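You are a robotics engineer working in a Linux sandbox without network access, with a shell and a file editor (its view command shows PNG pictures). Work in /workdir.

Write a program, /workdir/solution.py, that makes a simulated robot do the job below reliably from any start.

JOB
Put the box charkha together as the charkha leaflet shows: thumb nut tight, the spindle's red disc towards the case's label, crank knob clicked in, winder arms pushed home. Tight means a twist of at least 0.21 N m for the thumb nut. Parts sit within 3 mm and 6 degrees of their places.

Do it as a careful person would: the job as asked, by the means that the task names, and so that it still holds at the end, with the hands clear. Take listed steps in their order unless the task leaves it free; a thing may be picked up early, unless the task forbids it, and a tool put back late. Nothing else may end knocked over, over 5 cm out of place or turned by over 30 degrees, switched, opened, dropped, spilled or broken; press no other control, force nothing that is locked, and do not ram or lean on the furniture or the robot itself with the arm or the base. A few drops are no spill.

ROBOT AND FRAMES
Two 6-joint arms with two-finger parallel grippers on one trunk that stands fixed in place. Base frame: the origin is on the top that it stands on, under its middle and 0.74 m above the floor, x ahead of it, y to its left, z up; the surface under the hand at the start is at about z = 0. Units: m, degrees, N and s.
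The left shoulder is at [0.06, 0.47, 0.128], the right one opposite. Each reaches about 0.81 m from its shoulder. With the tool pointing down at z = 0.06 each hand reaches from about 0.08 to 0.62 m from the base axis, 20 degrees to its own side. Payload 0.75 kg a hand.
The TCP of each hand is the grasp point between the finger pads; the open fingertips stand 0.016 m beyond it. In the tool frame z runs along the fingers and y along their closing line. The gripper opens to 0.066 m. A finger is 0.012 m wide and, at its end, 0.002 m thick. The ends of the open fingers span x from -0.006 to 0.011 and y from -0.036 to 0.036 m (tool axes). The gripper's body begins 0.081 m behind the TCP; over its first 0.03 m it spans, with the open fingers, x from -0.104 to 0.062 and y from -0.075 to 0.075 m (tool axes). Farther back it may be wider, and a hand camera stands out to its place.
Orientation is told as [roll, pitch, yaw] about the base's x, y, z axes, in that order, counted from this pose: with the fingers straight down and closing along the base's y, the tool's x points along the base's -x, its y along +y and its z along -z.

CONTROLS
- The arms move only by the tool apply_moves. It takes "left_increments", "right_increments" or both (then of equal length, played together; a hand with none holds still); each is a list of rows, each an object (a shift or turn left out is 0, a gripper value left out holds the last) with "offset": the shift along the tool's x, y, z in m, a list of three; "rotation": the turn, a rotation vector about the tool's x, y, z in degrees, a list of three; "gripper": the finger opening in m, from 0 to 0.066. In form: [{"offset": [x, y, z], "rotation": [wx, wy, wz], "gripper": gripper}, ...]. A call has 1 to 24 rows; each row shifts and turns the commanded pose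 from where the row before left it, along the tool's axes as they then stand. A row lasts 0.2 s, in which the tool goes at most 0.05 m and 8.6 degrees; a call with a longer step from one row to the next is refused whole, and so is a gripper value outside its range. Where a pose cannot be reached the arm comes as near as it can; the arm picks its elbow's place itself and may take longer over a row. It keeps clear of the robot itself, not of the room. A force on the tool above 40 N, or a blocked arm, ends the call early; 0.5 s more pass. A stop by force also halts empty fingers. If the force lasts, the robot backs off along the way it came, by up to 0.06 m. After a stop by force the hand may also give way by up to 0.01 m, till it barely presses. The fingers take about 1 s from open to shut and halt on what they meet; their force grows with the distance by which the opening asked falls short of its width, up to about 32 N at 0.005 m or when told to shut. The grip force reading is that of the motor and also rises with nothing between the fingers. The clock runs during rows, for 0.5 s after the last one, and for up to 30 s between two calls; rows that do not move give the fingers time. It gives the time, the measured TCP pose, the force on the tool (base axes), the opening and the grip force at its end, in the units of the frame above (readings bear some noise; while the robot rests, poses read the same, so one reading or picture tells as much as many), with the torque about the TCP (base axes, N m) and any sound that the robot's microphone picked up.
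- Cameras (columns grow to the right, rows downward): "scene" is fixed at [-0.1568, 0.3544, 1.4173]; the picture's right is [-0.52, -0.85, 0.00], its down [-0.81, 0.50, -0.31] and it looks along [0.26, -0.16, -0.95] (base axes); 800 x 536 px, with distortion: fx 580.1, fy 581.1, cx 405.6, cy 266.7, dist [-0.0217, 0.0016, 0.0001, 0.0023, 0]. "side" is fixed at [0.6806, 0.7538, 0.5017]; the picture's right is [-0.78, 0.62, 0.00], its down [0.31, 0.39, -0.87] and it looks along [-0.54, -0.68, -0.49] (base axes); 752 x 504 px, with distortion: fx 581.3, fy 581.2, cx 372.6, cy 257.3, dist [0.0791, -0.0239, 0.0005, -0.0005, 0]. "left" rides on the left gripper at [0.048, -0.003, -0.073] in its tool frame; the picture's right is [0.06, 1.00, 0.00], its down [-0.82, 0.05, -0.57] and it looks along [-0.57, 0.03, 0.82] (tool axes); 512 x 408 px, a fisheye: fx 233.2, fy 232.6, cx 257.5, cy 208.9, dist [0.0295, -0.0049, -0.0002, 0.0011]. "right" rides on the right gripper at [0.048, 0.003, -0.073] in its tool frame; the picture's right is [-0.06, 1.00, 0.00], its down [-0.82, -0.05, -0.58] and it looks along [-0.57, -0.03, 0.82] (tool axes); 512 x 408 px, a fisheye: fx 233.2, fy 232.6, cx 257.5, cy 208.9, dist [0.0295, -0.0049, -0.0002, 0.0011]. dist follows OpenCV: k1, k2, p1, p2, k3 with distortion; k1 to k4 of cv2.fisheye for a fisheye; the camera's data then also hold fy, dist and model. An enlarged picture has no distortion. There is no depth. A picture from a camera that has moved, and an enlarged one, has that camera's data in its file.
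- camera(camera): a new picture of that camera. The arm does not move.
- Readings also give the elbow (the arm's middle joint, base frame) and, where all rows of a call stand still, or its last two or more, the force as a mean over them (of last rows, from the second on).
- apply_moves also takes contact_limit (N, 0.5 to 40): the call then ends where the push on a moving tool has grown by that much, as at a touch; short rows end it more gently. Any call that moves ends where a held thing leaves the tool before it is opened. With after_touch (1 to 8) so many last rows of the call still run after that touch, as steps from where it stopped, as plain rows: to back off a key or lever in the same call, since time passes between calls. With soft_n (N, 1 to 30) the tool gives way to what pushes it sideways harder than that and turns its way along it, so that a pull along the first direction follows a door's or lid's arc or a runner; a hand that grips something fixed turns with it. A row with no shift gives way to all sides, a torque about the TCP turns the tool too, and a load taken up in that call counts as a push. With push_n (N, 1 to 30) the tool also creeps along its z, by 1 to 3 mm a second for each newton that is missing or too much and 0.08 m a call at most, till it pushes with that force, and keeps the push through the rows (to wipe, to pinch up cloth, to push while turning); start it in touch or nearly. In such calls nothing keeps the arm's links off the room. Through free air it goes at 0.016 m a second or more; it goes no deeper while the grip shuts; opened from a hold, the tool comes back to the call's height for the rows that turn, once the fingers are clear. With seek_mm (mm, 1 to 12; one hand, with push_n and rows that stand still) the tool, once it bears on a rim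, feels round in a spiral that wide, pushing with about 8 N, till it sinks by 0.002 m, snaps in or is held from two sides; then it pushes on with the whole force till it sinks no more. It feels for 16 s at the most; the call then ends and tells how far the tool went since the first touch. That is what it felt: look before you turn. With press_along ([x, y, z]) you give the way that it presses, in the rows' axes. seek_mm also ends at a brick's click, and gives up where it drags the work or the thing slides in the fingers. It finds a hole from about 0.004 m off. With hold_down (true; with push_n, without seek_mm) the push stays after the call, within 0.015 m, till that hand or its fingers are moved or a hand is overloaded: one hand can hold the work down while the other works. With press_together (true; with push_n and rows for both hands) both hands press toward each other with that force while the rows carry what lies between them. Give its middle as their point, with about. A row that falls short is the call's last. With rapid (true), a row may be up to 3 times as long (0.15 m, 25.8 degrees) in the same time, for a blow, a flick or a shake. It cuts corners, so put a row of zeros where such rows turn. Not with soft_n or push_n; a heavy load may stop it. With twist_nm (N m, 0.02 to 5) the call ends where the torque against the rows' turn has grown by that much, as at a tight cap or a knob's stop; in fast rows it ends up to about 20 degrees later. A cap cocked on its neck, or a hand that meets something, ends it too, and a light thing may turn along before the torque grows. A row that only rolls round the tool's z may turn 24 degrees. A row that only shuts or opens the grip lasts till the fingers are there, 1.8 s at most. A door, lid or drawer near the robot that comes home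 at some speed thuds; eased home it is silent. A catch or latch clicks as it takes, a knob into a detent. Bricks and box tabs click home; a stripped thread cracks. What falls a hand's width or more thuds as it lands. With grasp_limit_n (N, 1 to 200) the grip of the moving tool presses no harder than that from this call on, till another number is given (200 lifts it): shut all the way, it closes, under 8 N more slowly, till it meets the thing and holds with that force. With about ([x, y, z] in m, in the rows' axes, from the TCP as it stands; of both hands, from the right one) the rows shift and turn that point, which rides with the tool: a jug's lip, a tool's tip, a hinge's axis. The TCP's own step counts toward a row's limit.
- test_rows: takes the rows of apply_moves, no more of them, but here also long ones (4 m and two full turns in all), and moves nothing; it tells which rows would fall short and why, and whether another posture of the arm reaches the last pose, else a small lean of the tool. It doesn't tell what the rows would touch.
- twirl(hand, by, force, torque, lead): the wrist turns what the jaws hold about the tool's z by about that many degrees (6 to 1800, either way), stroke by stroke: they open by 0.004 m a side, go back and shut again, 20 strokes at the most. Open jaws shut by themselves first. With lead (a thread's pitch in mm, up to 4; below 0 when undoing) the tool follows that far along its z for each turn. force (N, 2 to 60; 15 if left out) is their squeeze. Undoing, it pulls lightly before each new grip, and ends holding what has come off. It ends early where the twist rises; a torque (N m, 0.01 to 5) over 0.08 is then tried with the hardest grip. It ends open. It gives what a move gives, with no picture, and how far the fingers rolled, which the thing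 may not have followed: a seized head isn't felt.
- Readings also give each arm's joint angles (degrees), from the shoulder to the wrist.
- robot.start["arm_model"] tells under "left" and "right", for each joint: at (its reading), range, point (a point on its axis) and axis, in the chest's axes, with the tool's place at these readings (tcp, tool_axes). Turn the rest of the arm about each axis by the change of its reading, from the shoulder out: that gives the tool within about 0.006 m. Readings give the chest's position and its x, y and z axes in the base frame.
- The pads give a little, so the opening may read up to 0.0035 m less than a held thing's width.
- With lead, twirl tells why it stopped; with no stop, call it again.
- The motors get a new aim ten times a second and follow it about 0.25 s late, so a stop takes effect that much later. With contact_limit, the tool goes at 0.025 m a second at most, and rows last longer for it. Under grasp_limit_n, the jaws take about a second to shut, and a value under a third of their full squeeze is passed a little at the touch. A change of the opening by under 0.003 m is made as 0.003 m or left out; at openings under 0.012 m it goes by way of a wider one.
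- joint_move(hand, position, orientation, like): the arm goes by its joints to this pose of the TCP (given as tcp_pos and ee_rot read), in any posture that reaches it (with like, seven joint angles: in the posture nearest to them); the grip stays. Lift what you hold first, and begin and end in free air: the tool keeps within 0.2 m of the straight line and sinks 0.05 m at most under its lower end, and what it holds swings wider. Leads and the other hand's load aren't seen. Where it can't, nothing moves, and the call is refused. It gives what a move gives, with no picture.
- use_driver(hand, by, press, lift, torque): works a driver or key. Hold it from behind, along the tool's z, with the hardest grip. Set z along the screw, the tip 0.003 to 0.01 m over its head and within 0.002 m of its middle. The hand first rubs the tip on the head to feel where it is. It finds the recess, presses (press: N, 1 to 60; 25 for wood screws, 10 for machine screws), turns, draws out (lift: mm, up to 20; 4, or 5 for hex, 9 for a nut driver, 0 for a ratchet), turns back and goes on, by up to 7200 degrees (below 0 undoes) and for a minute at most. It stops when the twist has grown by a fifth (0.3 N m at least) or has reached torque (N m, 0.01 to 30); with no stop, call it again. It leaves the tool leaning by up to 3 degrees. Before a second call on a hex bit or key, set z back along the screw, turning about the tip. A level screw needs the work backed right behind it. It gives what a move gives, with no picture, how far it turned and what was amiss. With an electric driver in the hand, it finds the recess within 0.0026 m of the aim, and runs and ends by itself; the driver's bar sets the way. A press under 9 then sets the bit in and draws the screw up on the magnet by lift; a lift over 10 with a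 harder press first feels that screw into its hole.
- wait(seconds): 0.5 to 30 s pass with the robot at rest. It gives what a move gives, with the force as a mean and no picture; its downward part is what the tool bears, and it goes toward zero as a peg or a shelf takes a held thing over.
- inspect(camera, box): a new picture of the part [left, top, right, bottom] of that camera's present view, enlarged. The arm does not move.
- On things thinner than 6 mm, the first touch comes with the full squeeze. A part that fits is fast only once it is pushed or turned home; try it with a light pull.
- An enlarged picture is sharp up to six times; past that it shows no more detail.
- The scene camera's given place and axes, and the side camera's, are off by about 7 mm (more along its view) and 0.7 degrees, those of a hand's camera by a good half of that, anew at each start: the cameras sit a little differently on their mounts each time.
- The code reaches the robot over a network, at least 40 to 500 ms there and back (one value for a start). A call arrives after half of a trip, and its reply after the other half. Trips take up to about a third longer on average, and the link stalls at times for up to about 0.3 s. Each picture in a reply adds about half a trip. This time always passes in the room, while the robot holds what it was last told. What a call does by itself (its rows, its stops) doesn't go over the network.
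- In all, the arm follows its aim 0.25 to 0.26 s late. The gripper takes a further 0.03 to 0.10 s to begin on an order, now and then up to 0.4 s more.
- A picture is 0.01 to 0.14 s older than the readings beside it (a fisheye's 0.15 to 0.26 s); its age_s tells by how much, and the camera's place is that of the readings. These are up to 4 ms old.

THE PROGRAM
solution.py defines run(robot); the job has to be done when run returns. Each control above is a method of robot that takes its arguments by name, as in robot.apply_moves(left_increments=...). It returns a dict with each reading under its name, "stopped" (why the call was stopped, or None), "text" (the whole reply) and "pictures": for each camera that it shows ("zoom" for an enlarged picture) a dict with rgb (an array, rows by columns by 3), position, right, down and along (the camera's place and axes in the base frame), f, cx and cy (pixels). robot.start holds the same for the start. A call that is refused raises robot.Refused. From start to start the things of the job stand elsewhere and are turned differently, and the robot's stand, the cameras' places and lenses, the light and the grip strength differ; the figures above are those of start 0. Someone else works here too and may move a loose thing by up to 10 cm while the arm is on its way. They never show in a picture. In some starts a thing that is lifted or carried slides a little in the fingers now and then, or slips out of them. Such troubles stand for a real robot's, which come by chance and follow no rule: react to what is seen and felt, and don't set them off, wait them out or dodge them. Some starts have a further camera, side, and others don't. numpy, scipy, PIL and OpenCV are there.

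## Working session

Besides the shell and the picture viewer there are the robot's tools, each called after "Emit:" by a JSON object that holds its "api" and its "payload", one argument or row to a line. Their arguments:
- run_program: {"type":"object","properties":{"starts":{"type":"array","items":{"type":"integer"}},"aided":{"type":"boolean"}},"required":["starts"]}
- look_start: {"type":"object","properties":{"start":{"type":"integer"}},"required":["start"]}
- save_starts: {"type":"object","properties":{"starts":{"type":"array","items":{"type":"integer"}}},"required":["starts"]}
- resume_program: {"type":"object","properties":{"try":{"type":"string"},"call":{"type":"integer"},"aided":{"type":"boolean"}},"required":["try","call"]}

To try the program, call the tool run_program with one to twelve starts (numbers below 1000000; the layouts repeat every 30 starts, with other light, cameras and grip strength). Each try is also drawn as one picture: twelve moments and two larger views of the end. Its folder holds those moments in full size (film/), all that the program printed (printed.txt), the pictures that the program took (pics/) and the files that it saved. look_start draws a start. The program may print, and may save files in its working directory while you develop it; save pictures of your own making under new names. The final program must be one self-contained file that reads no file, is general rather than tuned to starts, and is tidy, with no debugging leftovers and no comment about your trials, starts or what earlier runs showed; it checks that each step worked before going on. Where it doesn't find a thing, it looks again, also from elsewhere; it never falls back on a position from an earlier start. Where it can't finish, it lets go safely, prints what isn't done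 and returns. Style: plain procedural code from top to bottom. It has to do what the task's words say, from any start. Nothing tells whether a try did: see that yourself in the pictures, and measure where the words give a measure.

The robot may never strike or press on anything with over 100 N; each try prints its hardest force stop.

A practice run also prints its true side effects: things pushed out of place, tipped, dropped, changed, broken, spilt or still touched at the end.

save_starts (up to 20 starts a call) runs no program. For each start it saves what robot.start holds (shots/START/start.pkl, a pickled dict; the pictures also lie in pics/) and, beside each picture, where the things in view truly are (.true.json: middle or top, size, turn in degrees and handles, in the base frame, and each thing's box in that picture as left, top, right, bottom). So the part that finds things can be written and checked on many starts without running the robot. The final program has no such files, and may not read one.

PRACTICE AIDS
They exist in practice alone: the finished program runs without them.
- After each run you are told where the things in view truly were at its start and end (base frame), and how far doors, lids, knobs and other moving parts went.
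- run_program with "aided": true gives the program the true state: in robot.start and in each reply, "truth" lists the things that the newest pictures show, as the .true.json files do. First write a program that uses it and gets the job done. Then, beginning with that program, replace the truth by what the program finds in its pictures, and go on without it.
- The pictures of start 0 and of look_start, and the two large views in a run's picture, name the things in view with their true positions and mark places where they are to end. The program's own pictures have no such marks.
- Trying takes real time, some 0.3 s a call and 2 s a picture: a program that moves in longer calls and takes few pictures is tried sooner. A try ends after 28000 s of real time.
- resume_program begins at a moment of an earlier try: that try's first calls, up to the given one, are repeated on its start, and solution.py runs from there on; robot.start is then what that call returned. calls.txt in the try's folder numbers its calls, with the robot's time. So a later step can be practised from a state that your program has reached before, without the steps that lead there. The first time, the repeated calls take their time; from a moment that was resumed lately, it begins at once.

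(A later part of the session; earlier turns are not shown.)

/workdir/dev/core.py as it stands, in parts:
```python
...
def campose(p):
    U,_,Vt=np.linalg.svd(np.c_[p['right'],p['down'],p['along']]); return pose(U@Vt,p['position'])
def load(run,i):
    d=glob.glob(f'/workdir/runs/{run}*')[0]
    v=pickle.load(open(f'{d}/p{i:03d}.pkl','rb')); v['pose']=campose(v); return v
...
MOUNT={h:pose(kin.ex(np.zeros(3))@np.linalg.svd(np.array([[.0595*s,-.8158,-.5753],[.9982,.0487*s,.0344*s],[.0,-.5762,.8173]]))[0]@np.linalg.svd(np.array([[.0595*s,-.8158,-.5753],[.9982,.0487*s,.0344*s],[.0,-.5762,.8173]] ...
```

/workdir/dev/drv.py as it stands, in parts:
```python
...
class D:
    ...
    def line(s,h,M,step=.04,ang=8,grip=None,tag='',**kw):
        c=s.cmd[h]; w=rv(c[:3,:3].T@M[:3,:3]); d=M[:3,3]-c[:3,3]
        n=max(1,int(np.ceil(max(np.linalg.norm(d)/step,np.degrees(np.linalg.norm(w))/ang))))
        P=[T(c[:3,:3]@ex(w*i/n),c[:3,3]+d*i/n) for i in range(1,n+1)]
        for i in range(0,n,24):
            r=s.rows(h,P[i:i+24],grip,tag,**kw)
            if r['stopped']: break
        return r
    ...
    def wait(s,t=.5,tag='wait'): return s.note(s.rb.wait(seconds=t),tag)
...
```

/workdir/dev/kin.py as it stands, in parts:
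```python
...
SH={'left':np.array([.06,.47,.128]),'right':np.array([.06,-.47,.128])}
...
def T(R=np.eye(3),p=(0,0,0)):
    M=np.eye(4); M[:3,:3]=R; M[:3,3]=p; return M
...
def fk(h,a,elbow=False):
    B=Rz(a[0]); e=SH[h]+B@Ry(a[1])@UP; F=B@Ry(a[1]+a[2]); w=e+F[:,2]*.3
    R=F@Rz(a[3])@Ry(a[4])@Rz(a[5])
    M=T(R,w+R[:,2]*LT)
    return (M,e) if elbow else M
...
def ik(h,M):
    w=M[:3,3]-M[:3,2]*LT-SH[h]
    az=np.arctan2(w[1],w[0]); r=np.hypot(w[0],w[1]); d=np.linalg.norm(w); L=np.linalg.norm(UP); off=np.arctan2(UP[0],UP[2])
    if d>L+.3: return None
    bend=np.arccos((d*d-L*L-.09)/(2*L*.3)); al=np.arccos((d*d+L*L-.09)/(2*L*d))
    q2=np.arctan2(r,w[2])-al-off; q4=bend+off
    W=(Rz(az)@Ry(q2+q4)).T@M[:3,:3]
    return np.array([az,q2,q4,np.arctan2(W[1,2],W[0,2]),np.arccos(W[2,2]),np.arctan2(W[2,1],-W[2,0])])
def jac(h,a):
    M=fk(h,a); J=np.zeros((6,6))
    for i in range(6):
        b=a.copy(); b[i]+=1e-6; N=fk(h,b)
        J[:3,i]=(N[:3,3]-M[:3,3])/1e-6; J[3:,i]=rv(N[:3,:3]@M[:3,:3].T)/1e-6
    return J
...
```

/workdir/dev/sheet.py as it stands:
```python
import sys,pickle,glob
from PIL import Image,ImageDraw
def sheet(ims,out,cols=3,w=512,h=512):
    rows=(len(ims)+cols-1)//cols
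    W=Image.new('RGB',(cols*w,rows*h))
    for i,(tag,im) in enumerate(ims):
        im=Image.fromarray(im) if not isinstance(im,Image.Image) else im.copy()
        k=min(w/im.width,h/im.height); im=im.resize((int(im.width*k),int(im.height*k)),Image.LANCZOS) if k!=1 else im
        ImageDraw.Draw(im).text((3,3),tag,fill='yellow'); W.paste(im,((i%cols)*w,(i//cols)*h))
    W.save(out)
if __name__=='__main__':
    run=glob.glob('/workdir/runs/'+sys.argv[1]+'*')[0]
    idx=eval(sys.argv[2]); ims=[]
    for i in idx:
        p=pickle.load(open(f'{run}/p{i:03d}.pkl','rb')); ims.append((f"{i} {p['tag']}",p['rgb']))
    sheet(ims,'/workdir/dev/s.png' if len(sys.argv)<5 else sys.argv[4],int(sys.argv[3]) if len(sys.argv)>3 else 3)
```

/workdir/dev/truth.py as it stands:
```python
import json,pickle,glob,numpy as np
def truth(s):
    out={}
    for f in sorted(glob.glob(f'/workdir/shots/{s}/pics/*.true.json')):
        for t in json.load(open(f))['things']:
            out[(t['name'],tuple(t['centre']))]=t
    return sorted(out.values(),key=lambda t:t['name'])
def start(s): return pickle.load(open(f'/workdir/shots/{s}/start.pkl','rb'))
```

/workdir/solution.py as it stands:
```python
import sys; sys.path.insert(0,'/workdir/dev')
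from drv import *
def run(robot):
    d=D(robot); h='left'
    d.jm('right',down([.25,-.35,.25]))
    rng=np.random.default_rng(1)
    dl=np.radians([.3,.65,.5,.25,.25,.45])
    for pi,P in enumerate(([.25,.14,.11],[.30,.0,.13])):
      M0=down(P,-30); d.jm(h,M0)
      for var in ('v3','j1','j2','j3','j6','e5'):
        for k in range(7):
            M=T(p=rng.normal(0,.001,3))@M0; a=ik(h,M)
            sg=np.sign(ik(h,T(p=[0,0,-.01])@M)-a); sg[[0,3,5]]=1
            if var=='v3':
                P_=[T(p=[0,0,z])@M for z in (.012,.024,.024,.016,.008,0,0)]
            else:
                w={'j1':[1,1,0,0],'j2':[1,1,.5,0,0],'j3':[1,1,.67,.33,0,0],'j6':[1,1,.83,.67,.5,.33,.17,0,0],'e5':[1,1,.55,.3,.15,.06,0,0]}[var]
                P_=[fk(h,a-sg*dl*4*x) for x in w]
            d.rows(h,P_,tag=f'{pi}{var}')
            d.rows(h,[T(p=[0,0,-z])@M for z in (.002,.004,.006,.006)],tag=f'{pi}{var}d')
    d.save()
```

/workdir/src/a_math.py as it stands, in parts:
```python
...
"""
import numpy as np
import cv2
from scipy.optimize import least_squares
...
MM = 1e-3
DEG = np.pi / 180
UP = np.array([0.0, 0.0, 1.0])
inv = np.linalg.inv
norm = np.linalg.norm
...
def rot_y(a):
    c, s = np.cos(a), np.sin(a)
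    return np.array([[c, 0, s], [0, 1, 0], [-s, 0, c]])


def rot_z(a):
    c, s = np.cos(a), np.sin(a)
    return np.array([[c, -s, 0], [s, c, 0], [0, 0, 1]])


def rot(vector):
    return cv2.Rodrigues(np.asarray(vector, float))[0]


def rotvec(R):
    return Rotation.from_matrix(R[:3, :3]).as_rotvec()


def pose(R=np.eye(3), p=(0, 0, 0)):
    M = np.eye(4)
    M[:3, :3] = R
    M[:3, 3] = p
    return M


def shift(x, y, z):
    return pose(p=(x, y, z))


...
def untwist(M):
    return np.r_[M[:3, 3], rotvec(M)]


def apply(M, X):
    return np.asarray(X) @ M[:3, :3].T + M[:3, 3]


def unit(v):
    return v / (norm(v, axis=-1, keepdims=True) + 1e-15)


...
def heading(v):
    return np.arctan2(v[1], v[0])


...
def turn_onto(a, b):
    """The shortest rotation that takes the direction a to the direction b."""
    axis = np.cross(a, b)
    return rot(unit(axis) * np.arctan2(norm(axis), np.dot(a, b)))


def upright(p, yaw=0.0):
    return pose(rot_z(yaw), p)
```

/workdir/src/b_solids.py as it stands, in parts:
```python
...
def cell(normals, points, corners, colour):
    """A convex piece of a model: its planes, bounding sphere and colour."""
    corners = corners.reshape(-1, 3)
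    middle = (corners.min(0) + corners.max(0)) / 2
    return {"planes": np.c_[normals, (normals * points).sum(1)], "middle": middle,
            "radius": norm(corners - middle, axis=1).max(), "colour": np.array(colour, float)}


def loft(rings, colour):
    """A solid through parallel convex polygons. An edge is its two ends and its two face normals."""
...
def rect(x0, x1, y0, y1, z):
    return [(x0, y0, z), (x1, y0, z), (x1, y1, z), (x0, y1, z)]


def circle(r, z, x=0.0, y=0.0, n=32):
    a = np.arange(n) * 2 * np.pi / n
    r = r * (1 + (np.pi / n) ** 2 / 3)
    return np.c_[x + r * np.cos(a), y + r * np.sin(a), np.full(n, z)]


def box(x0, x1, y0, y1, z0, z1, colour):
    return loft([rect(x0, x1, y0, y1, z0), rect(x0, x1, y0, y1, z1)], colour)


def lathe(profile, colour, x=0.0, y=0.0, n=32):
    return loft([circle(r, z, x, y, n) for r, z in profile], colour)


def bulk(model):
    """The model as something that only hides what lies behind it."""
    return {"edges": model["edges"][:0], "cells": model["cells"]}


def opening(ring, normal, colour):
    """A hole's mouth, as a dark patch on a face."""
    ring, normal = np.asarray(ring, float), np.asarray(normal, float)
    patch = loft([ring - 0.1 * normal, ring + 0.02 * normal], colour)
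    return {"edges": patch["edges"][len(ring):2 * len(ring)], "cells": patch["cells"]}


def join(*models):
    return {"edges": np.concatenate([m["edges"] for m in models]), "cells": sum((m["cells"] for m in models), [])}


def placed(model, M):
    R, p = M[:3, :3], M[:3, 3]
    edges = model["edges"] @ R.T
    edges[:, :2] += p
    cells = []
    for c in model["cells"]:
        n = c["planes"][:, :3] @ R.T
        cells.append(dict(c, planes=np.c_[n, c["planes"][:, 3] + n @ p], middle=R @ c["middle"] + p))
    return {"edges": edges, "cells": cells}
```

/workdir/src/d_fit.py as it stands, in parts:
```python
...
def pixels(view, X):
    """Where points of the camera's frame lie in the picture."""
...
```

View /workdir/dev/s.png

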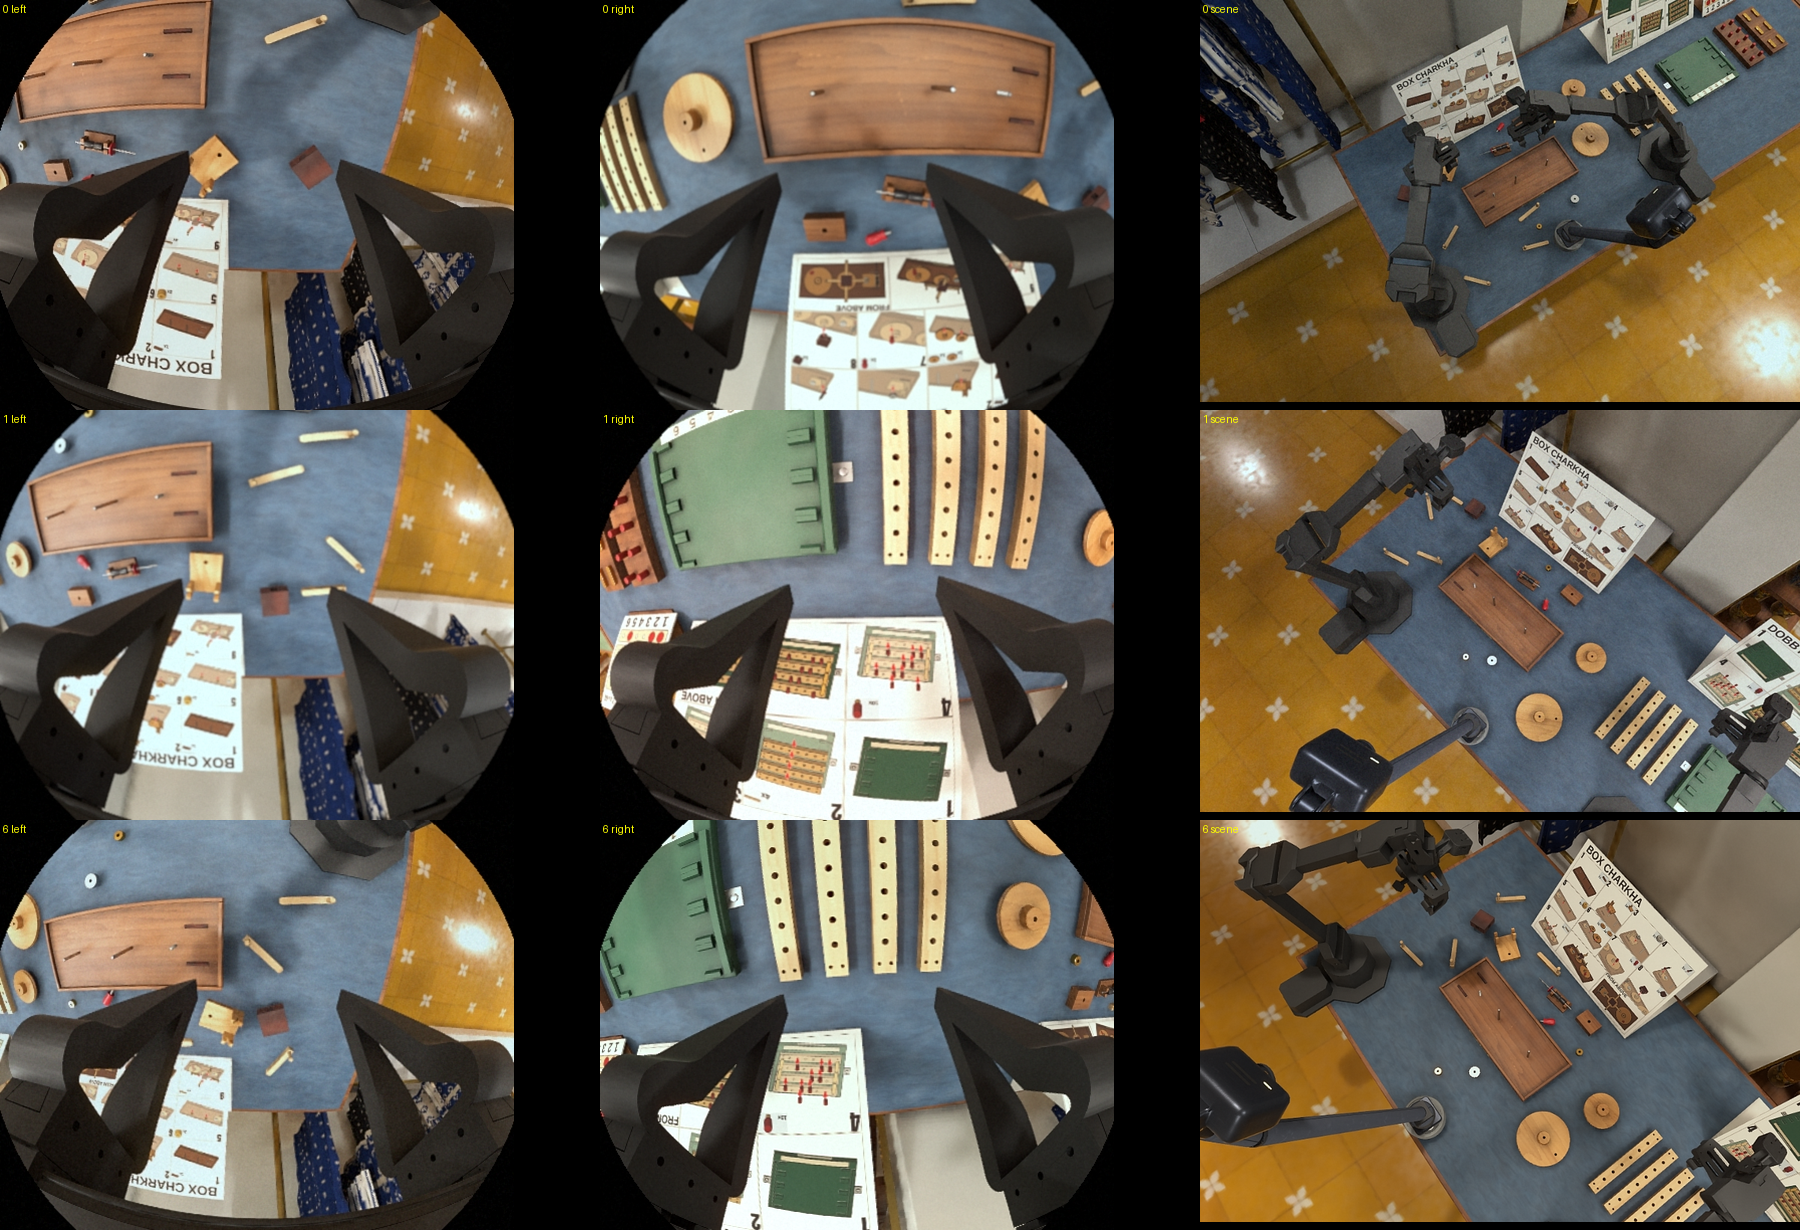

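```bash
cd /workdir/dev; python3 -c "
from truth import *
S=start(0); print(S.keys())
for h in ('left','right'):
    m=S['arm_model'][h]; print(h, m if not isinstance(m,dict) else {k:(v if k!='joints' else [(j['range'],j['axis']) for j in v]) for k,v in m.items()})
"; cat > fr4.py <<'E'
from core import *
np.set_printoptions(precision=3,suppress=True,linewidth=220)
R=[];W=[]
for run in ('007_start2','007_start3','007_start5','008_start7','008_start19','008_start22','009_start7','009_start19'):
  L=pickle.load(open(f'/workdir/runs/{run}/log.pkl','rb'))
  for h in ('left','right'):
    pc=None
    for t,r,cmd in L:
        c=kin.ik(h,cmd[h])
        if c is None: break
        a=kin.ik(h,kin.pose(r,h))
        if t in('touch',) or np.abs(c-a).max()>.06: break
        if pc is not None and np.abs(c-pc).max()>1e-6:
            M,e=kin.fk(h,a,True); w=M[:3,3]-M[:3,2]*kin.LT; u=np.array([np.cos(a[0]),np.sin(a[0]),0]); s=kin.SH[h]
            f=[(e-s)@u,(w-e)@u,M[:3,2]@u]
            if t=='': R.append(np.r_[c-a,c-pc,f])
            if t.startswith(('ramp','dith')) or t[1:2] in('j','v','e'): W.append(np.r_[c-a,kin.jac(h,a).T@np.r_[r[h+'_contact_force'],r[h+'_ft_torque']],f])
        pc=c
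R=np.array(R); W=np.array(W)
for j in range(6):
    ok=np.abs(R[:,6+j])>np.radians(1.5); s=np.sign(R[ok,6+j]); f=R[ok,12:15]; y=np.degrees(R[ok,j])
    A=np.c_[np.ones(len(s)),f,s,s[:,None]*f]; x=np.linalg.lstsq(A,y,rcond=None)[0]; print(j,len(s),x,np.std(y-A@x))
for j in range(6):
    A=np.c_[W[:,j],np.ones(len(W)),W[:,12:14]]; x=np.linalg.lstsq(A,W[:,6+j],rcond=None)[0]; print('K',j,x,np.std(W[:,6+j]-A@x))
E
python3 fr4.py
```

```text
dict_keys(['stopped', 'text', 'time_s', 'left_tcp_pos', 'left_ee_rot', 'left_contact_force', 'left_ft_torque', 'left_grip_width', 'left_gripper_force', 'left_joint angles', 'left_elbow', 'right_tcp_pos', 'right_ee_rot', 'right_contact_force', 'right_ft_torque', 'right_grip_width', 'right_gripper_force', 'right_joint angles', 'right_elbow', 'chest position', 'chest axes', 'pictures', 'arm_model'])
left {'at': [36.89, -8.0, 0.0, 88.6, 0.0, 100.51, 36.71], 'range': [[-175.0, 175.0], [-104.0, 70.0], [0.0, 0.0], [2.0, 178.0], [-175.0, 175.0], [-105.0, 126.0], [-175.0, 175.0]], 'point': [[0.06, 0.47, -0.048], [0.06, 0.47, 0.0], [0.06, 0.47, 0.0], [0.0738, 0.4597, 0.3054], [0.2316, 0.3412, 0.3381], [0.3105, 0.282, 0.3544], [0.3088, 0.2832, 0.2497]], 'axis': [[0.0, 0.0, -1.0], [0.6003, 0.7998, 0.0], [0.0, 0.0, 0.0], [0.6003, 0.7998, 0.0], [-0.789, 0.5922, -0.1634], [0.6003, 0.7998, 0.0], [0.0154, -0.0115, 0.9998]], 'slides': [False, False, False, False, False, False, False], 'tcp': [0.3075, 0.2843, 0.1547], 'tool_axes': [[-0.9999, 0.0023, 0.0147], [0.0025, 0.9999, 0.0115], [-0.0146, 0.0115, -0.9998]]}
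right {'at': [63.45, 35.04, 0.0, 41.0, 0.07, 105.17, 62.88], 'range': [[-175.0, 175.0], [-104.0, 70.0], [0.0, 0.0], [2.0, 178.0], [-175.0, 175.0], [-105.0, 126.0], [-175.0, 175.0]], 'point': [[0.06, -0.47, -0.048], [0.06, -0.47, 0.0], [0.06, -0.47, 0.0], [0.1588, -0.2723, 0.2115], [0.2455, -0.0987, 0.2597], [0.2889, -0.0119, 0.2839], [0.2878, -0.0138, 0.1791]], 'axis': [[0.0, 0.0, 1.0], [-0.8946, 0.4469, 0.0], [0.0, 0.0, 0.0], [-0.8946, 0.4469, 0.0], [0.4337, 0.8681, 0.2413], [-0.8947, 0.4466, 0.0012], [-0.0105, -0.0183, -0.9998]], 'slides': [False, False, False, False, False, False, False], 'tcp': [0.2869, -0.0155, 0.0842], 'tool_axes': [[-0.9999, -0.0094, 0.0099], [-0.0096, 0.9998, -0.0182], [-0.0097, -0.0183, -0.9998]]}
0 106 [-3.408 -0.569 11.493 -0.116  0.552 -1.082 -0.599  0.161] 0.4325452944236818
1 119 [ 0.796 -0.837 -4.918  0.436  1.031  0.894 -1.804  0.038] 0.2976121988643845
2 123 [ 0.695 -3.596 -3.848 -0.672  1.62   0.303 -3.868 -0.182] 0.5151849328566842
3 54 [ 10.64    2.667 -36.611   0.146  13.001   0.737 -43.56    1.101] 0.8231129726586807
4 116 [-3.703  1.072 12.298 -1.069  1.99   0.668 -6.545  0.551] 0.33606046255116273
5 113 [-0.038  0.045  0.06  -0.342  0.326  1.084  0.077 -0.034] 0.3850512007504503
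K 0 [-19.232   0.89    0.366  -3.186] 0.2084212243562478
K 1 [-15.582  -5.296  -4.855  19.242] 0.2528595914080559
K 2 [-36.671  -2.34   -1.591   7.596] 0.3896573580734898
K 3 [-5.152 -0.761 -0.409  2.732] 0.10512980047141152
K 4 [-21.678  -0.775  -0.873   2.893] 0.22911412643321827
K 5 [-2.953 -0.1   -0.069  0.352] 0.025480647822859043
```

```bash
cd /workdir/dev; python3 -c "
from core import *
from truth import start
np.set_printoptions(precision=3,suppress=True,linewidth=200)
for h in ('left','right'):
    X=[]
    for s in range(40):
        S=start(s); X.append(untwist(inv(kin.pose(S,h))@campose(S['pictures'][h])@inv(MOUNT[h])))
    X=np.array(X); print(h,X.mean(0)*1e3,X.std(0)*1e3)
    for run in ('007_start0','007_start2','007_start5'):
        A=[];b=[];w=[]
        for i in range(82):
            v=load(run,i)
            if v['cam']!=h or v['tag']!='case': continue
            T=kin.pose(v['read'],h); A.append(np.c_[T[:3,:3],np.eye(3)]); b.append(v['pose'][:3,3]-T[:3,3]); w.append(T[:3,:3].T@v['pose'][:3,:3])
        A=np.vstack(A); b=np.concatenate(b); x=np.linalg.lstsq(A,b,rcond=None)[0]; print(run,x*1e3,np.std(b-A@x)*1e3,np.degrees(Rotation.from_matrix(w).mean().as_rotvec()))
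"
```

```text
left [-0.221  0.118  0.208  0.002  1.373 -0.275] [0.557 0.528 0.183 0.895 1.019 0.999]
007_start0 [ 48.204  -2.857 -72.71    0.828  -0.2     0.116] 0.13812770256149431 [-28.116 -26.437  83.667]
007_start2 [ 47.71   -2.9   -73.051   0.189  -0.751   0.109] 0.15122114667592473 [-28.126 -26.474  83.673]
007_start5 [ 47.718  -2.841 -72.944   0.471  -0.507   0.253] 0.17396813337169506 [-28.087 -26.435  83.64 ]
right [-0.066 -0.248 -0.137 -0.039  1.425  0.191] [0.613 0.688 0.201 1.045 1.159 1.109]
007_start0 [ 47.744   2.891 -73.284  -0.59   -0.802   0.369] 0.14328622293245968 [-26.87  -28.586  90.222]
007_start2 [ 47.742   2.88  -73.24   -0.874   0.187   0.455] 0.15819257944900186 [-26.841 -28.617  90.222]
007_start5 [ 47.739   2.868 -72.951  -0.794  -0.298   0.639] 0.1432326384615349 [-26.889 -28.534  90.215]
```

```bash
cd /workdir; df -h . | tail -1; ls runs/007_start0/pics | head -8
python3 - <<'E'
import re
s=open('src/b_solids.py').read()
s=s.replace('''def placed(model, M):''','''def skin(model, gap=4 * MM):
    """Points all over a model's surface, about so far apart."""
    points = []
    for c in model["cells"]:
        low, high = c["corners"].reshape(2, -1, 1, 3)
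        outlines = [low, high]
        for ring in (low, high):
            outlines += list(np.linspace(ring, ring.mean(0), 2 + int(norm(ring - ring.mean(0), axis=2).max() / gap)))
        outlines += list(np.linspace(low, high, 2 + int(norm(high - low, axis=2).max() / gap)))
        for ring in outlines:
            side = np.roll(ring, 1, 0) - ring
            along = np.linspace(0, 1, 1 + int(norm(side, axis=2).max() / gap), endpoint=False)
            points.append((ring + along[:, None] * side).reshape(-1, 3))
    points = np.vstack(points)
    return points[np.unique(np.round(points / gap), axis=0, return_index=True)[1]]


def placed(model, M):''')
s=s.replace('''"middle": middle,
''','''"corners": corners, "middle": middle,
''')
s=s.replace('''cells.append(dict(c, planes=np.c_[n, c["planes"][:, 3] + n @ p], middle=R @ c["middle"] + p))''','''cells.append(dict(c, planes=np.c_[n, c["planes"][:, 3] + n @ p], corners=apply(M, c["corners"]),
                          middle=apply(M, c["middle"])))''')
open('src/b_solids.py','w').write(s)
s=open('src/a_math.py').read()
s=s.replace('''import numpy as np
''','''from functools import lru_cache

import numpy as np
''')
open('src/a_math.py','w').write(s)
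E
cat > src/c_models.py <<'E'
# ---------------------------------------------------------------- the kit and the gripper

CLOTH, PAPER, HOLE, BLACK = (95, 115, 135), (240, 235, 230), (45, 32, 22), (62, 60, 60)
TEAK, BEECH, ROSEWOOD, RED = (170, 115, 78), (225, 178, 112), (105, 64, 58), (215, 40, 45)
STEEL, BRASS, ALUMINIUM = (170, 158, 145), (205, 165, 60), (190, 192, 192)

FLOOR, STUD_X, TALL_X, SHORT_X = 13, -108, -22, 105
STUD_TOP, TALL_TOP, SHORT_TOP = 39, 85.5, 64
HOLDER_HOLE, NOTCH_X, CRANK_X, SOCKET_Z = 22, -26, 45, 31.2


def bore(r, z, x=0.0):
    return opening(circle(r, z, x, 0, 16), UP, HOLE)


def case_fittings():
    pins = [lathe([(3, FLOOR), (3, top - 1.5), (2, top)], STEEL, x, 0, 12)
            for x, top in ((STUD_X, STUD_TOP), (TALL_X, TALL_TOP), (SHORT_X, SHORT_TOP))]
    return join(*pins, *[box(-166, -126, y - 3, y + 3, FLOOR, 18, ROSEWOOD) for y in (-33, 33)])


def case_model():
    rims = loft([rect(-190, 190, -80, 80, 0), rect(-190, 190, -80, 80, 21.7),
                 rect(-183, 183, -73, 73, 21.7001), rect(-183, 183, -73, 73, FLOOR)], TEAK)
    boards = [box(-190, 190, -80, 80, 0, FLOOR, TEAK)]
    boards += [box(-190, 190, 73 * s, 80 * s, 0, 21.7, TEAK) for s in (1, -1)]
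    boards += [box(183 * s, 190 * s, -80, 80, 0, 21.7, TEAK) for s in (1, -1)]
    return join(dict(rims, cells=[]), *map(bulk, boards), case_fittings())


def holder_model():
    pieces = [box(-38, 38, -29, 29, 0, 12, BEECH), bore(3.6, 12, HOLDER_HOLE)]
    for s in (1, -1):
        pieces.append(box(NOTCH_X - 11, NOTCH_X + 11, 21 * s, 29 * s, 12, 34, BEECH))
        pieces += [loft([rect(NOTCH_X + k * gap, NOTCH_X + k * 11, 21 * s, 29 * s, z)
                         for gap, z in ((2, 34), (2, 40), (6, 46))], BEECH) for k in (1, -1)]
    return join(*pieces)


def hub_model():
    socket = opening([(25, y, SOCKET_Z + z) for y, z in ((-6.3, -6.3), (6.3, -6.3), (6.3, 6.3), (-6.3, 6.3))],
                     (1, 0, 0), (15, 10, 10))
    return join(box(-25, 25, -25, 25, 20, 42, ROSEWOOD), lathe([(14, 0), (14, 20)], ROSEWOOD),
                *[placed(socket, upright((0, 0, 0), k * np.pi / 2)) for k in range(4)])


def winder_arm_model():
    bar = loft([[(x, -w, 6 - w), (x, w, 6 - w), (x, w, 6 + w), (x, -w, 6 + w)]
                for x, w in ((-44, 4.1), (-40, 6), (44, 6))], BEECH)
    return join(bar, lathe([(4.4, 12), (2.9, 24), (4.9, 36), (3.2, 39)], BEECH, 37, 0, 12))


def leaflet_model():
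    return loft([[(0, y, 0), (193, y, 265), (330, y, 0)] for y in (-210, 210)], PAPER)


MODELS = {
    "case": case_model(),
    "leaflet": leaflet_model(),
    "spindle holder": holder_model(),
    "thumb nut": join(lathe([(13.7, 7), (13.7, 17)], ALUMINIUM), lathe([(8, 0), (8, 7)], ALUMINIUM), bore(3.1, 17)),
    "spindle": join(lathe([(1.7, -42), (1.7, 80), (0.8, 82)], STEEL, n=8), lathe([(11, 36), (11, 38)], RED),
                    lathe([(5.8, -19), (7, -17.5), (7, -4), (5, 0), (7, 4), (7, 17.5), (5.8, 19)], BLACK, n=16)),
    "brass bush": join(lathe([(8.5, 0), (9, 0.5), (9, 11.5), (8.5, 12)], BRASS), bore(3.3, 12)),
    "small wheel": join(lathe([(44, 16), (44, 24.5)], BEECH, n=48), lathe([(15, 24.5), (15, 40)], BEECH),
                        lathe([(15, 0), (15, 16)], BEECH), bore(3.4, 40)),
    "large wheel": join(lathe([(64, 1), (64, 11.5)], BEECH, n=64), lathe([(14.5, 11.5), (14.5, 32)], BEECH),
                        bore(3.4, 32)),
    "crank knob": join(lathe([(2, 1), (2.9, 2.5), (2.9, 10.5)], STEEL, n=12),
                       lathe([(7.9, 10.5), (7.9, 12.5), (6.4, 18), (9, 30.5), (8.5, 37.4), (5.3, 41)], RED, n=20)),
    "winder hub": hub_model(),
    "winder arm": winder_arm_model(),
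    "spindle rest": join(box(-32, 32, -18, 18, 0, 8, TEAK),
                         *[box(21 * s, 29 * s, 2.2 * k, 10 * k, 8, 25, TEAK) for s in (1, -1) for k in (1, -1)]),
    "knob block": join(box(-30, 30, -20, 20, 0, 20, TEAK), bore(3.5, 20)),
    "mast": lathe([(48, 0), (48, 40), (25, 60), (25, 400)], BLACK, n=12),
    "arm base": lathe([(103, 0), (103, 15), (72, 30), (72, 160)], BLACK, n=16),
}


def finger(side, g):
    return loft([rect(-20.3, 17.8, side * (g / 2 + 5.1), side * (g / 2 + 25.2), -35),
                 rect(-1.9, 8, side * g / 2, side * (g / 2 + 1.5), 15.9)], BLACK)


@lru_cache(64)
def seen_fingers(g):
    """The fingers at an opening of g mm as the hand camera sees them, in the tool's frame."""
    return join(*[dict(finger(s, g), edges=finger(s, g)["edges"][4:]) for s in (1, -1)],
                *[bulk(box(-30, 28, s * (g / 2 + 5), s * (g / 2 + 70), -68, -27, BLACK)) for s in (1, -1)])


@lru_cache(64)
def gripper(g):
    """The room that the hand takes at an opening of g mm, with some to spare round its body."""
    return join(*[finger(s, g) for s in (1, -1)],
                *[box(-26, 24, s * (g / 2 + 4), s * (g / 2 + 44), -81, -30, BLACK) for s in (1, -1)],
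                box(-110, 67, -80, 80, -150, -76, BLACK), box(28, 68, -22, 22, -81, -66, BLACK),
                box(-40, 40, -40, 40, -240, -150, BLACK))


E
cat > src/e_arm.py <<'E'
# ---------------------------------------------------------------- the arms

DOWN = np.diag([-1.0, 1.0, -1.0])
UPPER_ARM, FOREARM, HAND = np.array([0.05955, 0, 0.3]), 0.3, 0.1997
LOWEST = np.radians([-165, -95, 22, -150, 15, -168])
HIGHEST = np.radians([165, 66, 168, 150, 122, 168])
OPEN = 66

arms = {}


class Trouble(Exception):
    """An attempt at a step did not work out."""


def links(arm, q):
    """The elbow, the wrist and the tool's pose for the joint angles q."""
    R = rot_z(q[0]) @ rot_y(q[1])
    elbow = arm["shoulder"] + R @ UPPER_ARM
    R = R @ rot_y(q[2])
    wrist = elbow + R[:, 2] * FOREARM
    R = R @ rot_z(q[3]) @ rot_y(q[4]) @ rot_z(q[5])
    return elbow, wrist, pose(R, wrist + R[:, 2] * HAND)


def joint_angles(arm, M):
    w = M[:3, 3] - M[:3, 2] * HAND - arm["shoulder"]
    d, upper, crank = norm(w), norm(UPPER_ARM), np.arctan2(UPPER_ARM[0], UPPER_ARM[2])
    bend = np.arccos(max(-1, min(1, (d * d - upper ** 2 - FOREARM ** 2) / (2 * upper * FOREARM))))
    lean = np.arctan2(np.hypot(w[0], w[1]), w[2]) - np.arctan2(FOREARM * np.sin(bend), upper + FOREARM * np.cos(bend))
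    W = (rot_z(heading(w)) @ rot_y(lean + bend)).T @ M[:3, :3]
    return np.array([heading(w), lean - crank, bend + crank, np.arctan2(W[1, 2], W[0, 2]),
                     np.arccos(max(-1, min(1, W[2, 2]))), np.arctan2(W[2, 1], -W[2, 0])])


def tool_pose(arm, q=None):
    """Where the tool truly is when the joints read q, by the arm's calibration."""
    return shift(*arm["errors"][6:]) @ links(arm, (arm["q"] if q is None else q) + arm["errors"][:6])[2]


def aim(arm, M):
    """The joint readings at which the tool truly is at M."""
    return joint_angles(arm, shift(*-arm["errors"][6:]) @ M) - arm["errors"][:6]


def in_range(q, slack=0.0):
    return bool((q > LOWEST - slack).all() and (q < HIGHEST + slack).all())


def droop(q):
    """How far each joint's command lies from the middle of the band in which its friction holds it."""
    return np.radians([0, -0.6 - np.sin(q[1] + 0.2), -0.48 * np.sin(q[1] + q[2]), 0, 0, 0])


def friction(q):
    """How far each joint trails its command while it turns."""
    return np.radians([0.33, 0.55 + 0.3 * abs(np.sin(q[1] + 0.2)), 0.42, 0.14, 0.18, 0.28])


def take_readings(reply):
    for name, arm in arms.items():
        R = Rotation.from_euler("xyz", reply[name + "_ee_rot"], degrees=True).as_matrix()
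        arm["q"] = joint_angles(arm, pose(R @ DOWN, reply[name + "_tcp_pos"]))
        arm["width"] = reply[name + "_grip_width"] / MM
        arm["force"] = np.array(reply[name + "_contact_force"])
    return reply


def set_up_arms(robot):
    arms.clear()
    for name in ("left", "right"):
        shoulder = np.add(robot.start["arm_model"][name]["point"][1], robot.start["chest position"])
        arms[name] = {"name": name, "robot": robot, "shoulder": shoulder, "errors": np.zeros(9), "trim": np.zeros(6),
                      "opening": OPEN, "held": None, "sightings": []}
    take_readings(robot.start)
    for name, arm in arms.items():
        arm["mount"] = inv(tool_pose(arm)) @ camera_pose(robot.start["pictures"][name])
        lose_command(arm)


def lose_command(arm):
    """After a call that moved the commanded pose by itself, that pose is known only roughly."""
    arm["command"], arm["exact"] = arm["q"] + droop(arm["q"]), False


def renew_command(arm):
    """In free air, set the commanded pose anew if it is known only roughly."""
    if arm["exact"]:
        return
    q = np.clip(arm["q"] + droop(arm["q"]), LOWEST, HIGHEST)
    M = links(arm, q)[2]
    try:
        take_readings(arm["robot"].joint_move(
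            hand=arm["name"], position=M[:3, 3].tolist(),
            orientation=Rotation.from_matrix(M[:3, :3] @ DOWN).as_euler("xyz", degrees=True).tolist()))
        arm["command"], arm["exact"] = q, True
    except arm["robot"].Refused:
        pass


def play(arm, commands, **options):
    """Take the commanded joint angles through these values, a row each or more. Returns the last reply."""
    rows, last = [], arm["command"]
    for command in commands:
        count = 1
        while True:
            poses = [links(arm, q)[2] for q in np.linspace(last, command, count + 1)]
            steps = [untwist(inv(A) @ B) for A, B in zip(poses, poses[1:])]
            if all(norm(s[:3]) < 0.045 and norm(s[3:]) < 8.4 * DEG for s in steps):
                break
            count += 1 + count // 8
        rows += [{"offset": s[:3].tolist(), "rotation": np.degrees(s[3:]).tolist()} for s in steps]
        last = command
    if arm["opening"] != arm.get("told"):
        rows[0]["gripper"] = arm["opening"] * MM
        arm["told"] = arm["opening"]
    for k in range(0, len(rows), 24):
        reply = take_readings(arm["robot"].apply_moves(**{arm["name"] + "_increments": rows[k:k + 24]}, **options))
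        if reply["stopped"] or "out of reach" in reply["text"]:
            lose_command(arm)
            note("cut short", arm["name"], reply["stopped"], [t for t in reply["text"].split("\n") if "reach" in t])  #DBG
            reply["stopped"] = reply["stopped"] or "out of reach"
            return reply
    arm["command"] = last
    if "push_n" in options:
        lose_command(arm)
    return reply


def follow(arm, path, **options):
    """Lead the joints along a path of readings, allowing for their droop and friction."""
    commands = []
    for before, q in zip([arm["q"], *path], path):
        step = q - before
        way = np.clip(step / (0.06 * np.abs(step).max() + 1e-9), -1, 1)
        commands.append(q + droop(q) + arm["trim"] + way * friction(q))
    return play(arm, commands + commands[-1:], **options)


def slide(arm, goal, step=0.02, start=None, **options):
    """Move the tool in a straight line."""
    start = tool_pose(arm) if start is None else start
    way, turn = goal[:3, 3] - start[:3, 3], rotvec(inv(start) @ goal)
    count = int(max(norm(way) / step, norm(turn) / (8 * DEG))) + 1
    path = [aim(arm, pose(start[:3, :3] @ rot(turn * s), start[:3, 3] + way * s))
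            for s in np.arange(1, count + 1) / count]
    if not all(in_range(q, 4 * DEG) for q in path):
        raise Trouble("a straight move is out of reach")
    return follow(arm, path, **options)


def rest(arm, seconds=0.5):
    return take_readings(arm["robot"].wait(seconds=seconds))


def set_fingers(arm, width):
    """Open or shut the fingers with the arm slack, so that it does not spring when they let go."""
    arm["opening"] = width
    return play(arm, [arm["q"] + droop(arm["q"]) if arm["exact"] else arm["command"]] * 3)


E
cat > src/f_clear.py <<'E'
# ---------------------------------------------------------------- keeping clear of things

things = []


@lru_cache(None)
def skin_of(kind):
    return skin(MODELS[kind], {"leaflet": 10, "mast": 12, "arm base": 12, "case": 5}.get(kind, 3.5) * MM)


def add_thing(kind, M, **more):
    things.append({"kind": kind, "pose": M, "fitted": False, **more})
    return things[-1]


def of_kind(kind):
    return [t for t in things if t["kind"] == kind]


def in_hand(thing):
    return any(arm["held"] is thing for arm in arms.values())


def obstacles(*but):
    """Surface points of all that stands on the table."""
    return np.vstack([apply(t["pose"], t["points"] if "points" in t else skin_of(t["kind"])) for t in things
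                      if not in_hand(t) and not any(t is b for b in but)]).astype(np.float32)


def gap_to(model, M, points, most=0.03):
    """How far a model at M keeps from the points and from the table, up to most."""
    points = points[(np.abs(points - M[:3, 3]) < 0.27).all(1)]
    local, gap = (points - M[:3, 3]) @ M[:3, :3], most
    for c in model["cells"]:
        gap = min(gap, (c["corners"] @ M[2, :3]).min() + M[2, 3] + 3 * MM)
        near = local[(np.abs(local - c["middle"]) < c["radius"] + most).all(1)]
        if len(near):
            gap = min(gap, (near @ c["planes"][:, :3].T - c["planes"][:, 3]).max(1).min())
    return gap


def arm_gap(arm, q, opening, points, load=None):
    """How far the hand, with its load, and the forearm keep from the points and from the upper arm."""
    elbow, wrist, _ = links(arm, q)
    M = tool_pose(arm, q)
    hand = gripper(round(opening))
    gap = min(gap_to(hand, M, points), gap_to(hand, M, np.linspace(arm["shoulder"], elbow, 12), 0.07) - 0.04)
    high = points[points[:, 2] > min(elbow[2], wrist[2]) - 0.08]
    if len(high):
        along = np.clip((high - elbow) @ (wrist - elbow) / FOREARM ** 2, 0, 1)
        gap = min(gap, norm(high - elbow - along[:, None] * (wrist - elbow), axis=1).min() - 0.045)
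    if load:
        gap = min(gap, gap_to(MODELS[load["kind"]], M @ load["grip"], points))
    return gap


def raised(arm, M, height):
    """Joint angles with the tool at that height over M, drawn towards the shoulder if it cannot reach."""
    inward = unit((arm["shoulder"] - M[:3, 3]) * (1, 1, 0))
    rise = max(0, height - M[2, 3])
    for pull in np.linspace(0, 1.2 * rise, 9):
        q = aim(arm, shift(*(inward * pull + UP * rise)) @ M)
        if in_range(q, 2 * DEG):
            return q


def spaced(arm, a, b, gap):
    """Joint angles on the way from a to b, with the hand moving about so far from one to the next."""
    A, B = tool_pose(arm, a), tool_pose(arm, b)
    way = norm(A[:3, 3] - B[:3, 3]) + 0.12 * np.abs(b - a)[3:].max()
    return list(np.linspace(a, b, int(way / gap) + 2)[1:])


def route(arm, goal):
    """The lowest way to the goal, up, across and down, that keeps well clear of everything."""
    points, here, end = obstacles(), tool_pose(arm), aim(arm, goal)

    def gap(q):
        return arm_gap(arm, q, max(arm["width"], arm["opening"]), points, arm["held"])

    least = min(gap(arm["q"]), gap(end), 4 * MM) - 2 * MM
    for height in (0, 0.07, 0.1, 0.13, 0.16, 0.2, 0.25, 0.31):
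        first, last = raised(arm, here, height), raised(arm, goal, height)
        if first is None or last is None:
            continue
        if all(gap(q) > 12 * MM for q in [first, *spaced(arm, first, last, 0.015)]) and all(
                gap(q) > least for q in spaced(arm, arm["q"], first, 0.015) + spaced(arm, last, end, 0.015)):
            return [q for a, b in ((arm["q"], first), (first, last), (last, end)) if np.abs(a - b).max() > 1e-3
                    for q in (np.linspace(a, b, 2)[1:] if a is first else spaced(arm, a, b, 0.03))]


def travel(arm, goal):
    """Take the tool to the goal through free air."""
    for other in arms.values():
        if other is not arm and not other.get("parked"):
            park(other)
    arm["parked"] = False
    go(arm, goal)


def go(arm, goal):
    path = route(arm, goal) if in_range(aim(arm, goal), 2 * DEG) else None
    if path is None:
        raise Trouble("there is no clear way for the %s hand" % arm["name"])
    stopped = path and follow(arm, path)["stopped"]
    if stopped:
        raise Trouble("the %s hand was stopped on its way (%s)" % (arm["name"], stopped))
    renew_command(arm)


def park(arm):
    side = np.sign(arm["shoulder"][1])
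    go(arm, pose(rot_z(-0.3 * side) @ DOWN, (0.3, 0.45 * side, 0.27)))
    arm["parked"] = True


E
cat > src/g_look.py <<'E'
# ---------------------------------------------------------------- looking

def camera_pose(picture):
    U, _, V = np.linalg.svd(np.c_[picture["right"], picture["down"], picture["along"]])
    return pose(U @ V, picture["position"])


def aimed(view):
    """The view, with the camera's pose by the arm's present calibration."""
    arm = arms[view["arm"]]
    view["tool"] = tool_pose(arm, view["q"])
    view["pose"] = view["tool"] @ arm["mount"]
    return view


def take_picture(arm, points=None, margin=14):
    """A picture by the hand's camera; given points, an enlarged one of what lies round them."""
    if points is None:
        reply = arm["robot"].camera(camera=arm["name"])
    else:
        u = pixels(arm["robot"].start["pictures"][arm["name"]], apply(inv(tool_pose(arm) @ arm["mount"]), points))
        half = float(np.clip((u.max(0) - u.min(0)).max() / 2 + margin, 45, 150))
        x, y = np.clip((u.max(0) + u.min(0)) / 2, half, (512 - half, 408 - half)).tolist()
        reply = arm["robot"].inspect(camera=arm["name"], box=[x - half, y - half, x + half, y + half])
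    view = dict(next(iter(reply["pictures"].values())), arm=arm["name"], q=arm["q"], width=arm["width"])
    keep(view)  #DBG
    return aimed(view)


def viewpoints(arm, target, distance, way=-UP, yaws=range(0, 360, 30)):
    """Tool poses from which the camera has a free view of the target, the likeliest first."""
    sight = DOWN @ unit(np.array([-0.12, 0, 1]))
    ways = [way] + [rot(lean * DEG * unit(np.cross(way, (np.cos(a), np.sin(a), 0.01)))) @ way
                    for lean in (12, 24, 36, 48) for a in np.arange(8) * np.pi / 4]
    found = []
    for w in ways:
        for yaw in yaws:
            R = turn_onto(rot_z(yaw * DEG) @ sight, w) @ rot_z(yaw * DEG) @ DOWN
            M = pose(R, target - w * distance - R @ arm["mount"][:3, 3])
            q = aim(arm, M)
            if in_range(q, -4 * DEG):
                found.append((np.arccos(min(1, w @ way)) + 0.05 * np.abs(q - arm["q"]).sum(), len(found), M, q))
    points = obstacles()
    return (M for _, _, M, q in sorted(found) if arm_gap(arm, q, OPEN, points, arm["held"]) > 20 * MM)


def look_at(arm, target, distance, **more):
    """Go and take a picture of the target, or return None if the hand cannot get there."""
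    for _, M in zip(range(3), viewpoints(arm, target, distance, **more)):
        try:
            travel(arm, M)
        except Trouble:
            continue
        return take_picture(arm)


E
cat > dev/hooks.py <<'E'
# ---- development hooks
import pickle as _pk, time as _tm
_LOG = {"n": 0, "t0": _tm.time(), "views": []}
def note(*a):
    with np.printoptions(precision=2, suppress=True, linewidth=200):
        t = " ".join(("%.2f" % x if isinstance(x, float) else str(x)) for x in a)
    open("log.txt", "a").write("[%d %.0fs cpu%.0f c%d] %s\n" % (_LOG["n"], _tm.time() - _LOG["t0"], _tm.process_time(), _LOG.get("calls", 0), t))
def keep(view):
    view["n"] = _LOG["n"]; _LOG["n"] += 1
    arm = arms[view["arm"]]
    _LOG["views"].append({k: v for k, v in view.items() if k != "rgb"} | dict(errors=arm["errors"].copy(), mount=arm["mount"].copy(), shoulder=arm["shoulder"]))
    _pk.dump(_LOG["views"], open("views.pkl", "wb"))
E
cat > dev/x_survey.py <<'E'
def run(robot):
    set_up_arms(robot)
    things.clear()
    add_thing("mast", np.eye(4))
    for arm in arms.values():
        add_thing("arm base", shift(*arm["shoulder"][:2], 0))
    guess = add_thing("unknown", np.eye(4), points=np.array([(x, y, min(.27,max(0.09,(x-.48)*1.4))) for x in np.arange(.1, .8, .02) for y in np.arange(-.6, .33, .02)]))
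    for arm in arms.values():
        renew_command(arm)
    for name, ys in (("right", (-0.32, -0.06)), ("left", (0.18, 0.44))):
        arm = arms[name]
        travel(arm, pose(DOWN, (0.3, 0.25 * np.sign(ys[0]), 0.2)))
        for g in (20, 66):
            set_fingers(arm, g)
            take_picture(arm)
            take_picture(arm, apply(tool_pose(arm), np.array([(0, s * (g / 2 + 12), z) for s in (1, -1) for z in (-10, 16)]) * MM))
        for k, y in enumerate(ys):
            for x in (0.09, 0.3, 0.5)[::1 - 2 * k]:
                v = look_at(arm, np.array([x, y, 0]), 0.33, yaws=(-15, 0, 15))
                note(name, x, y, v and v["tool"][:3, 3], v and np.degrees(v["q"]))
        for yaw, dist in ((-90, .24), (90, .24)):
            v = look_at(arm, np.array([.28, 0.0 if name == "right" else .13, 0.02]), dist, yaws=(yaw - 20, yaw, yaw + 20))
            note(name, yaw, v and v["tool"][:3, 3], v and np.degrees(v["q"]))
E
cat > build.sh <<'E'
#!/bin/bash
# build.sh [dev script]: concatenates src into solution.py; "final" strips the debug lines
cd /workdir
if [ "$1" == final ]; then cat src/*.py | grep -v '#DBG' > solution.py
else cat src/*.py dev/hooks.py ${1:+dev/$1.py} > solution.py; fi
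python3 -c "import ast;ast.parse(open('solution.py').read())" && wc -l solution.py
E
chmod +x build.sh; ./build.sh x_survey; time python3 -c "
exec(open('solution.py').read())
for k in MODELS: print(k,len(skin_of(k)))"
```

```text
/dev/vda        252G  2.1G   80G   3% /
000_left.json
000_left.png
000_right.json
000_right.png
000_scene.json
000_scene.png
000_side.json
000_side.png
851 solution.py
case 6542
leaflet 4783
spindle holder 1318
thumb nut 243
spindle 424
brass bush 122
small wheel 1444
large wheel 2607
crank knob 188
winder hub 959
winder arm 444
spindle rest 638
knob block 794
mast 692
arm base 1276
real	0m0.368s
user	0m0.481s
sys	0m0.048s
```

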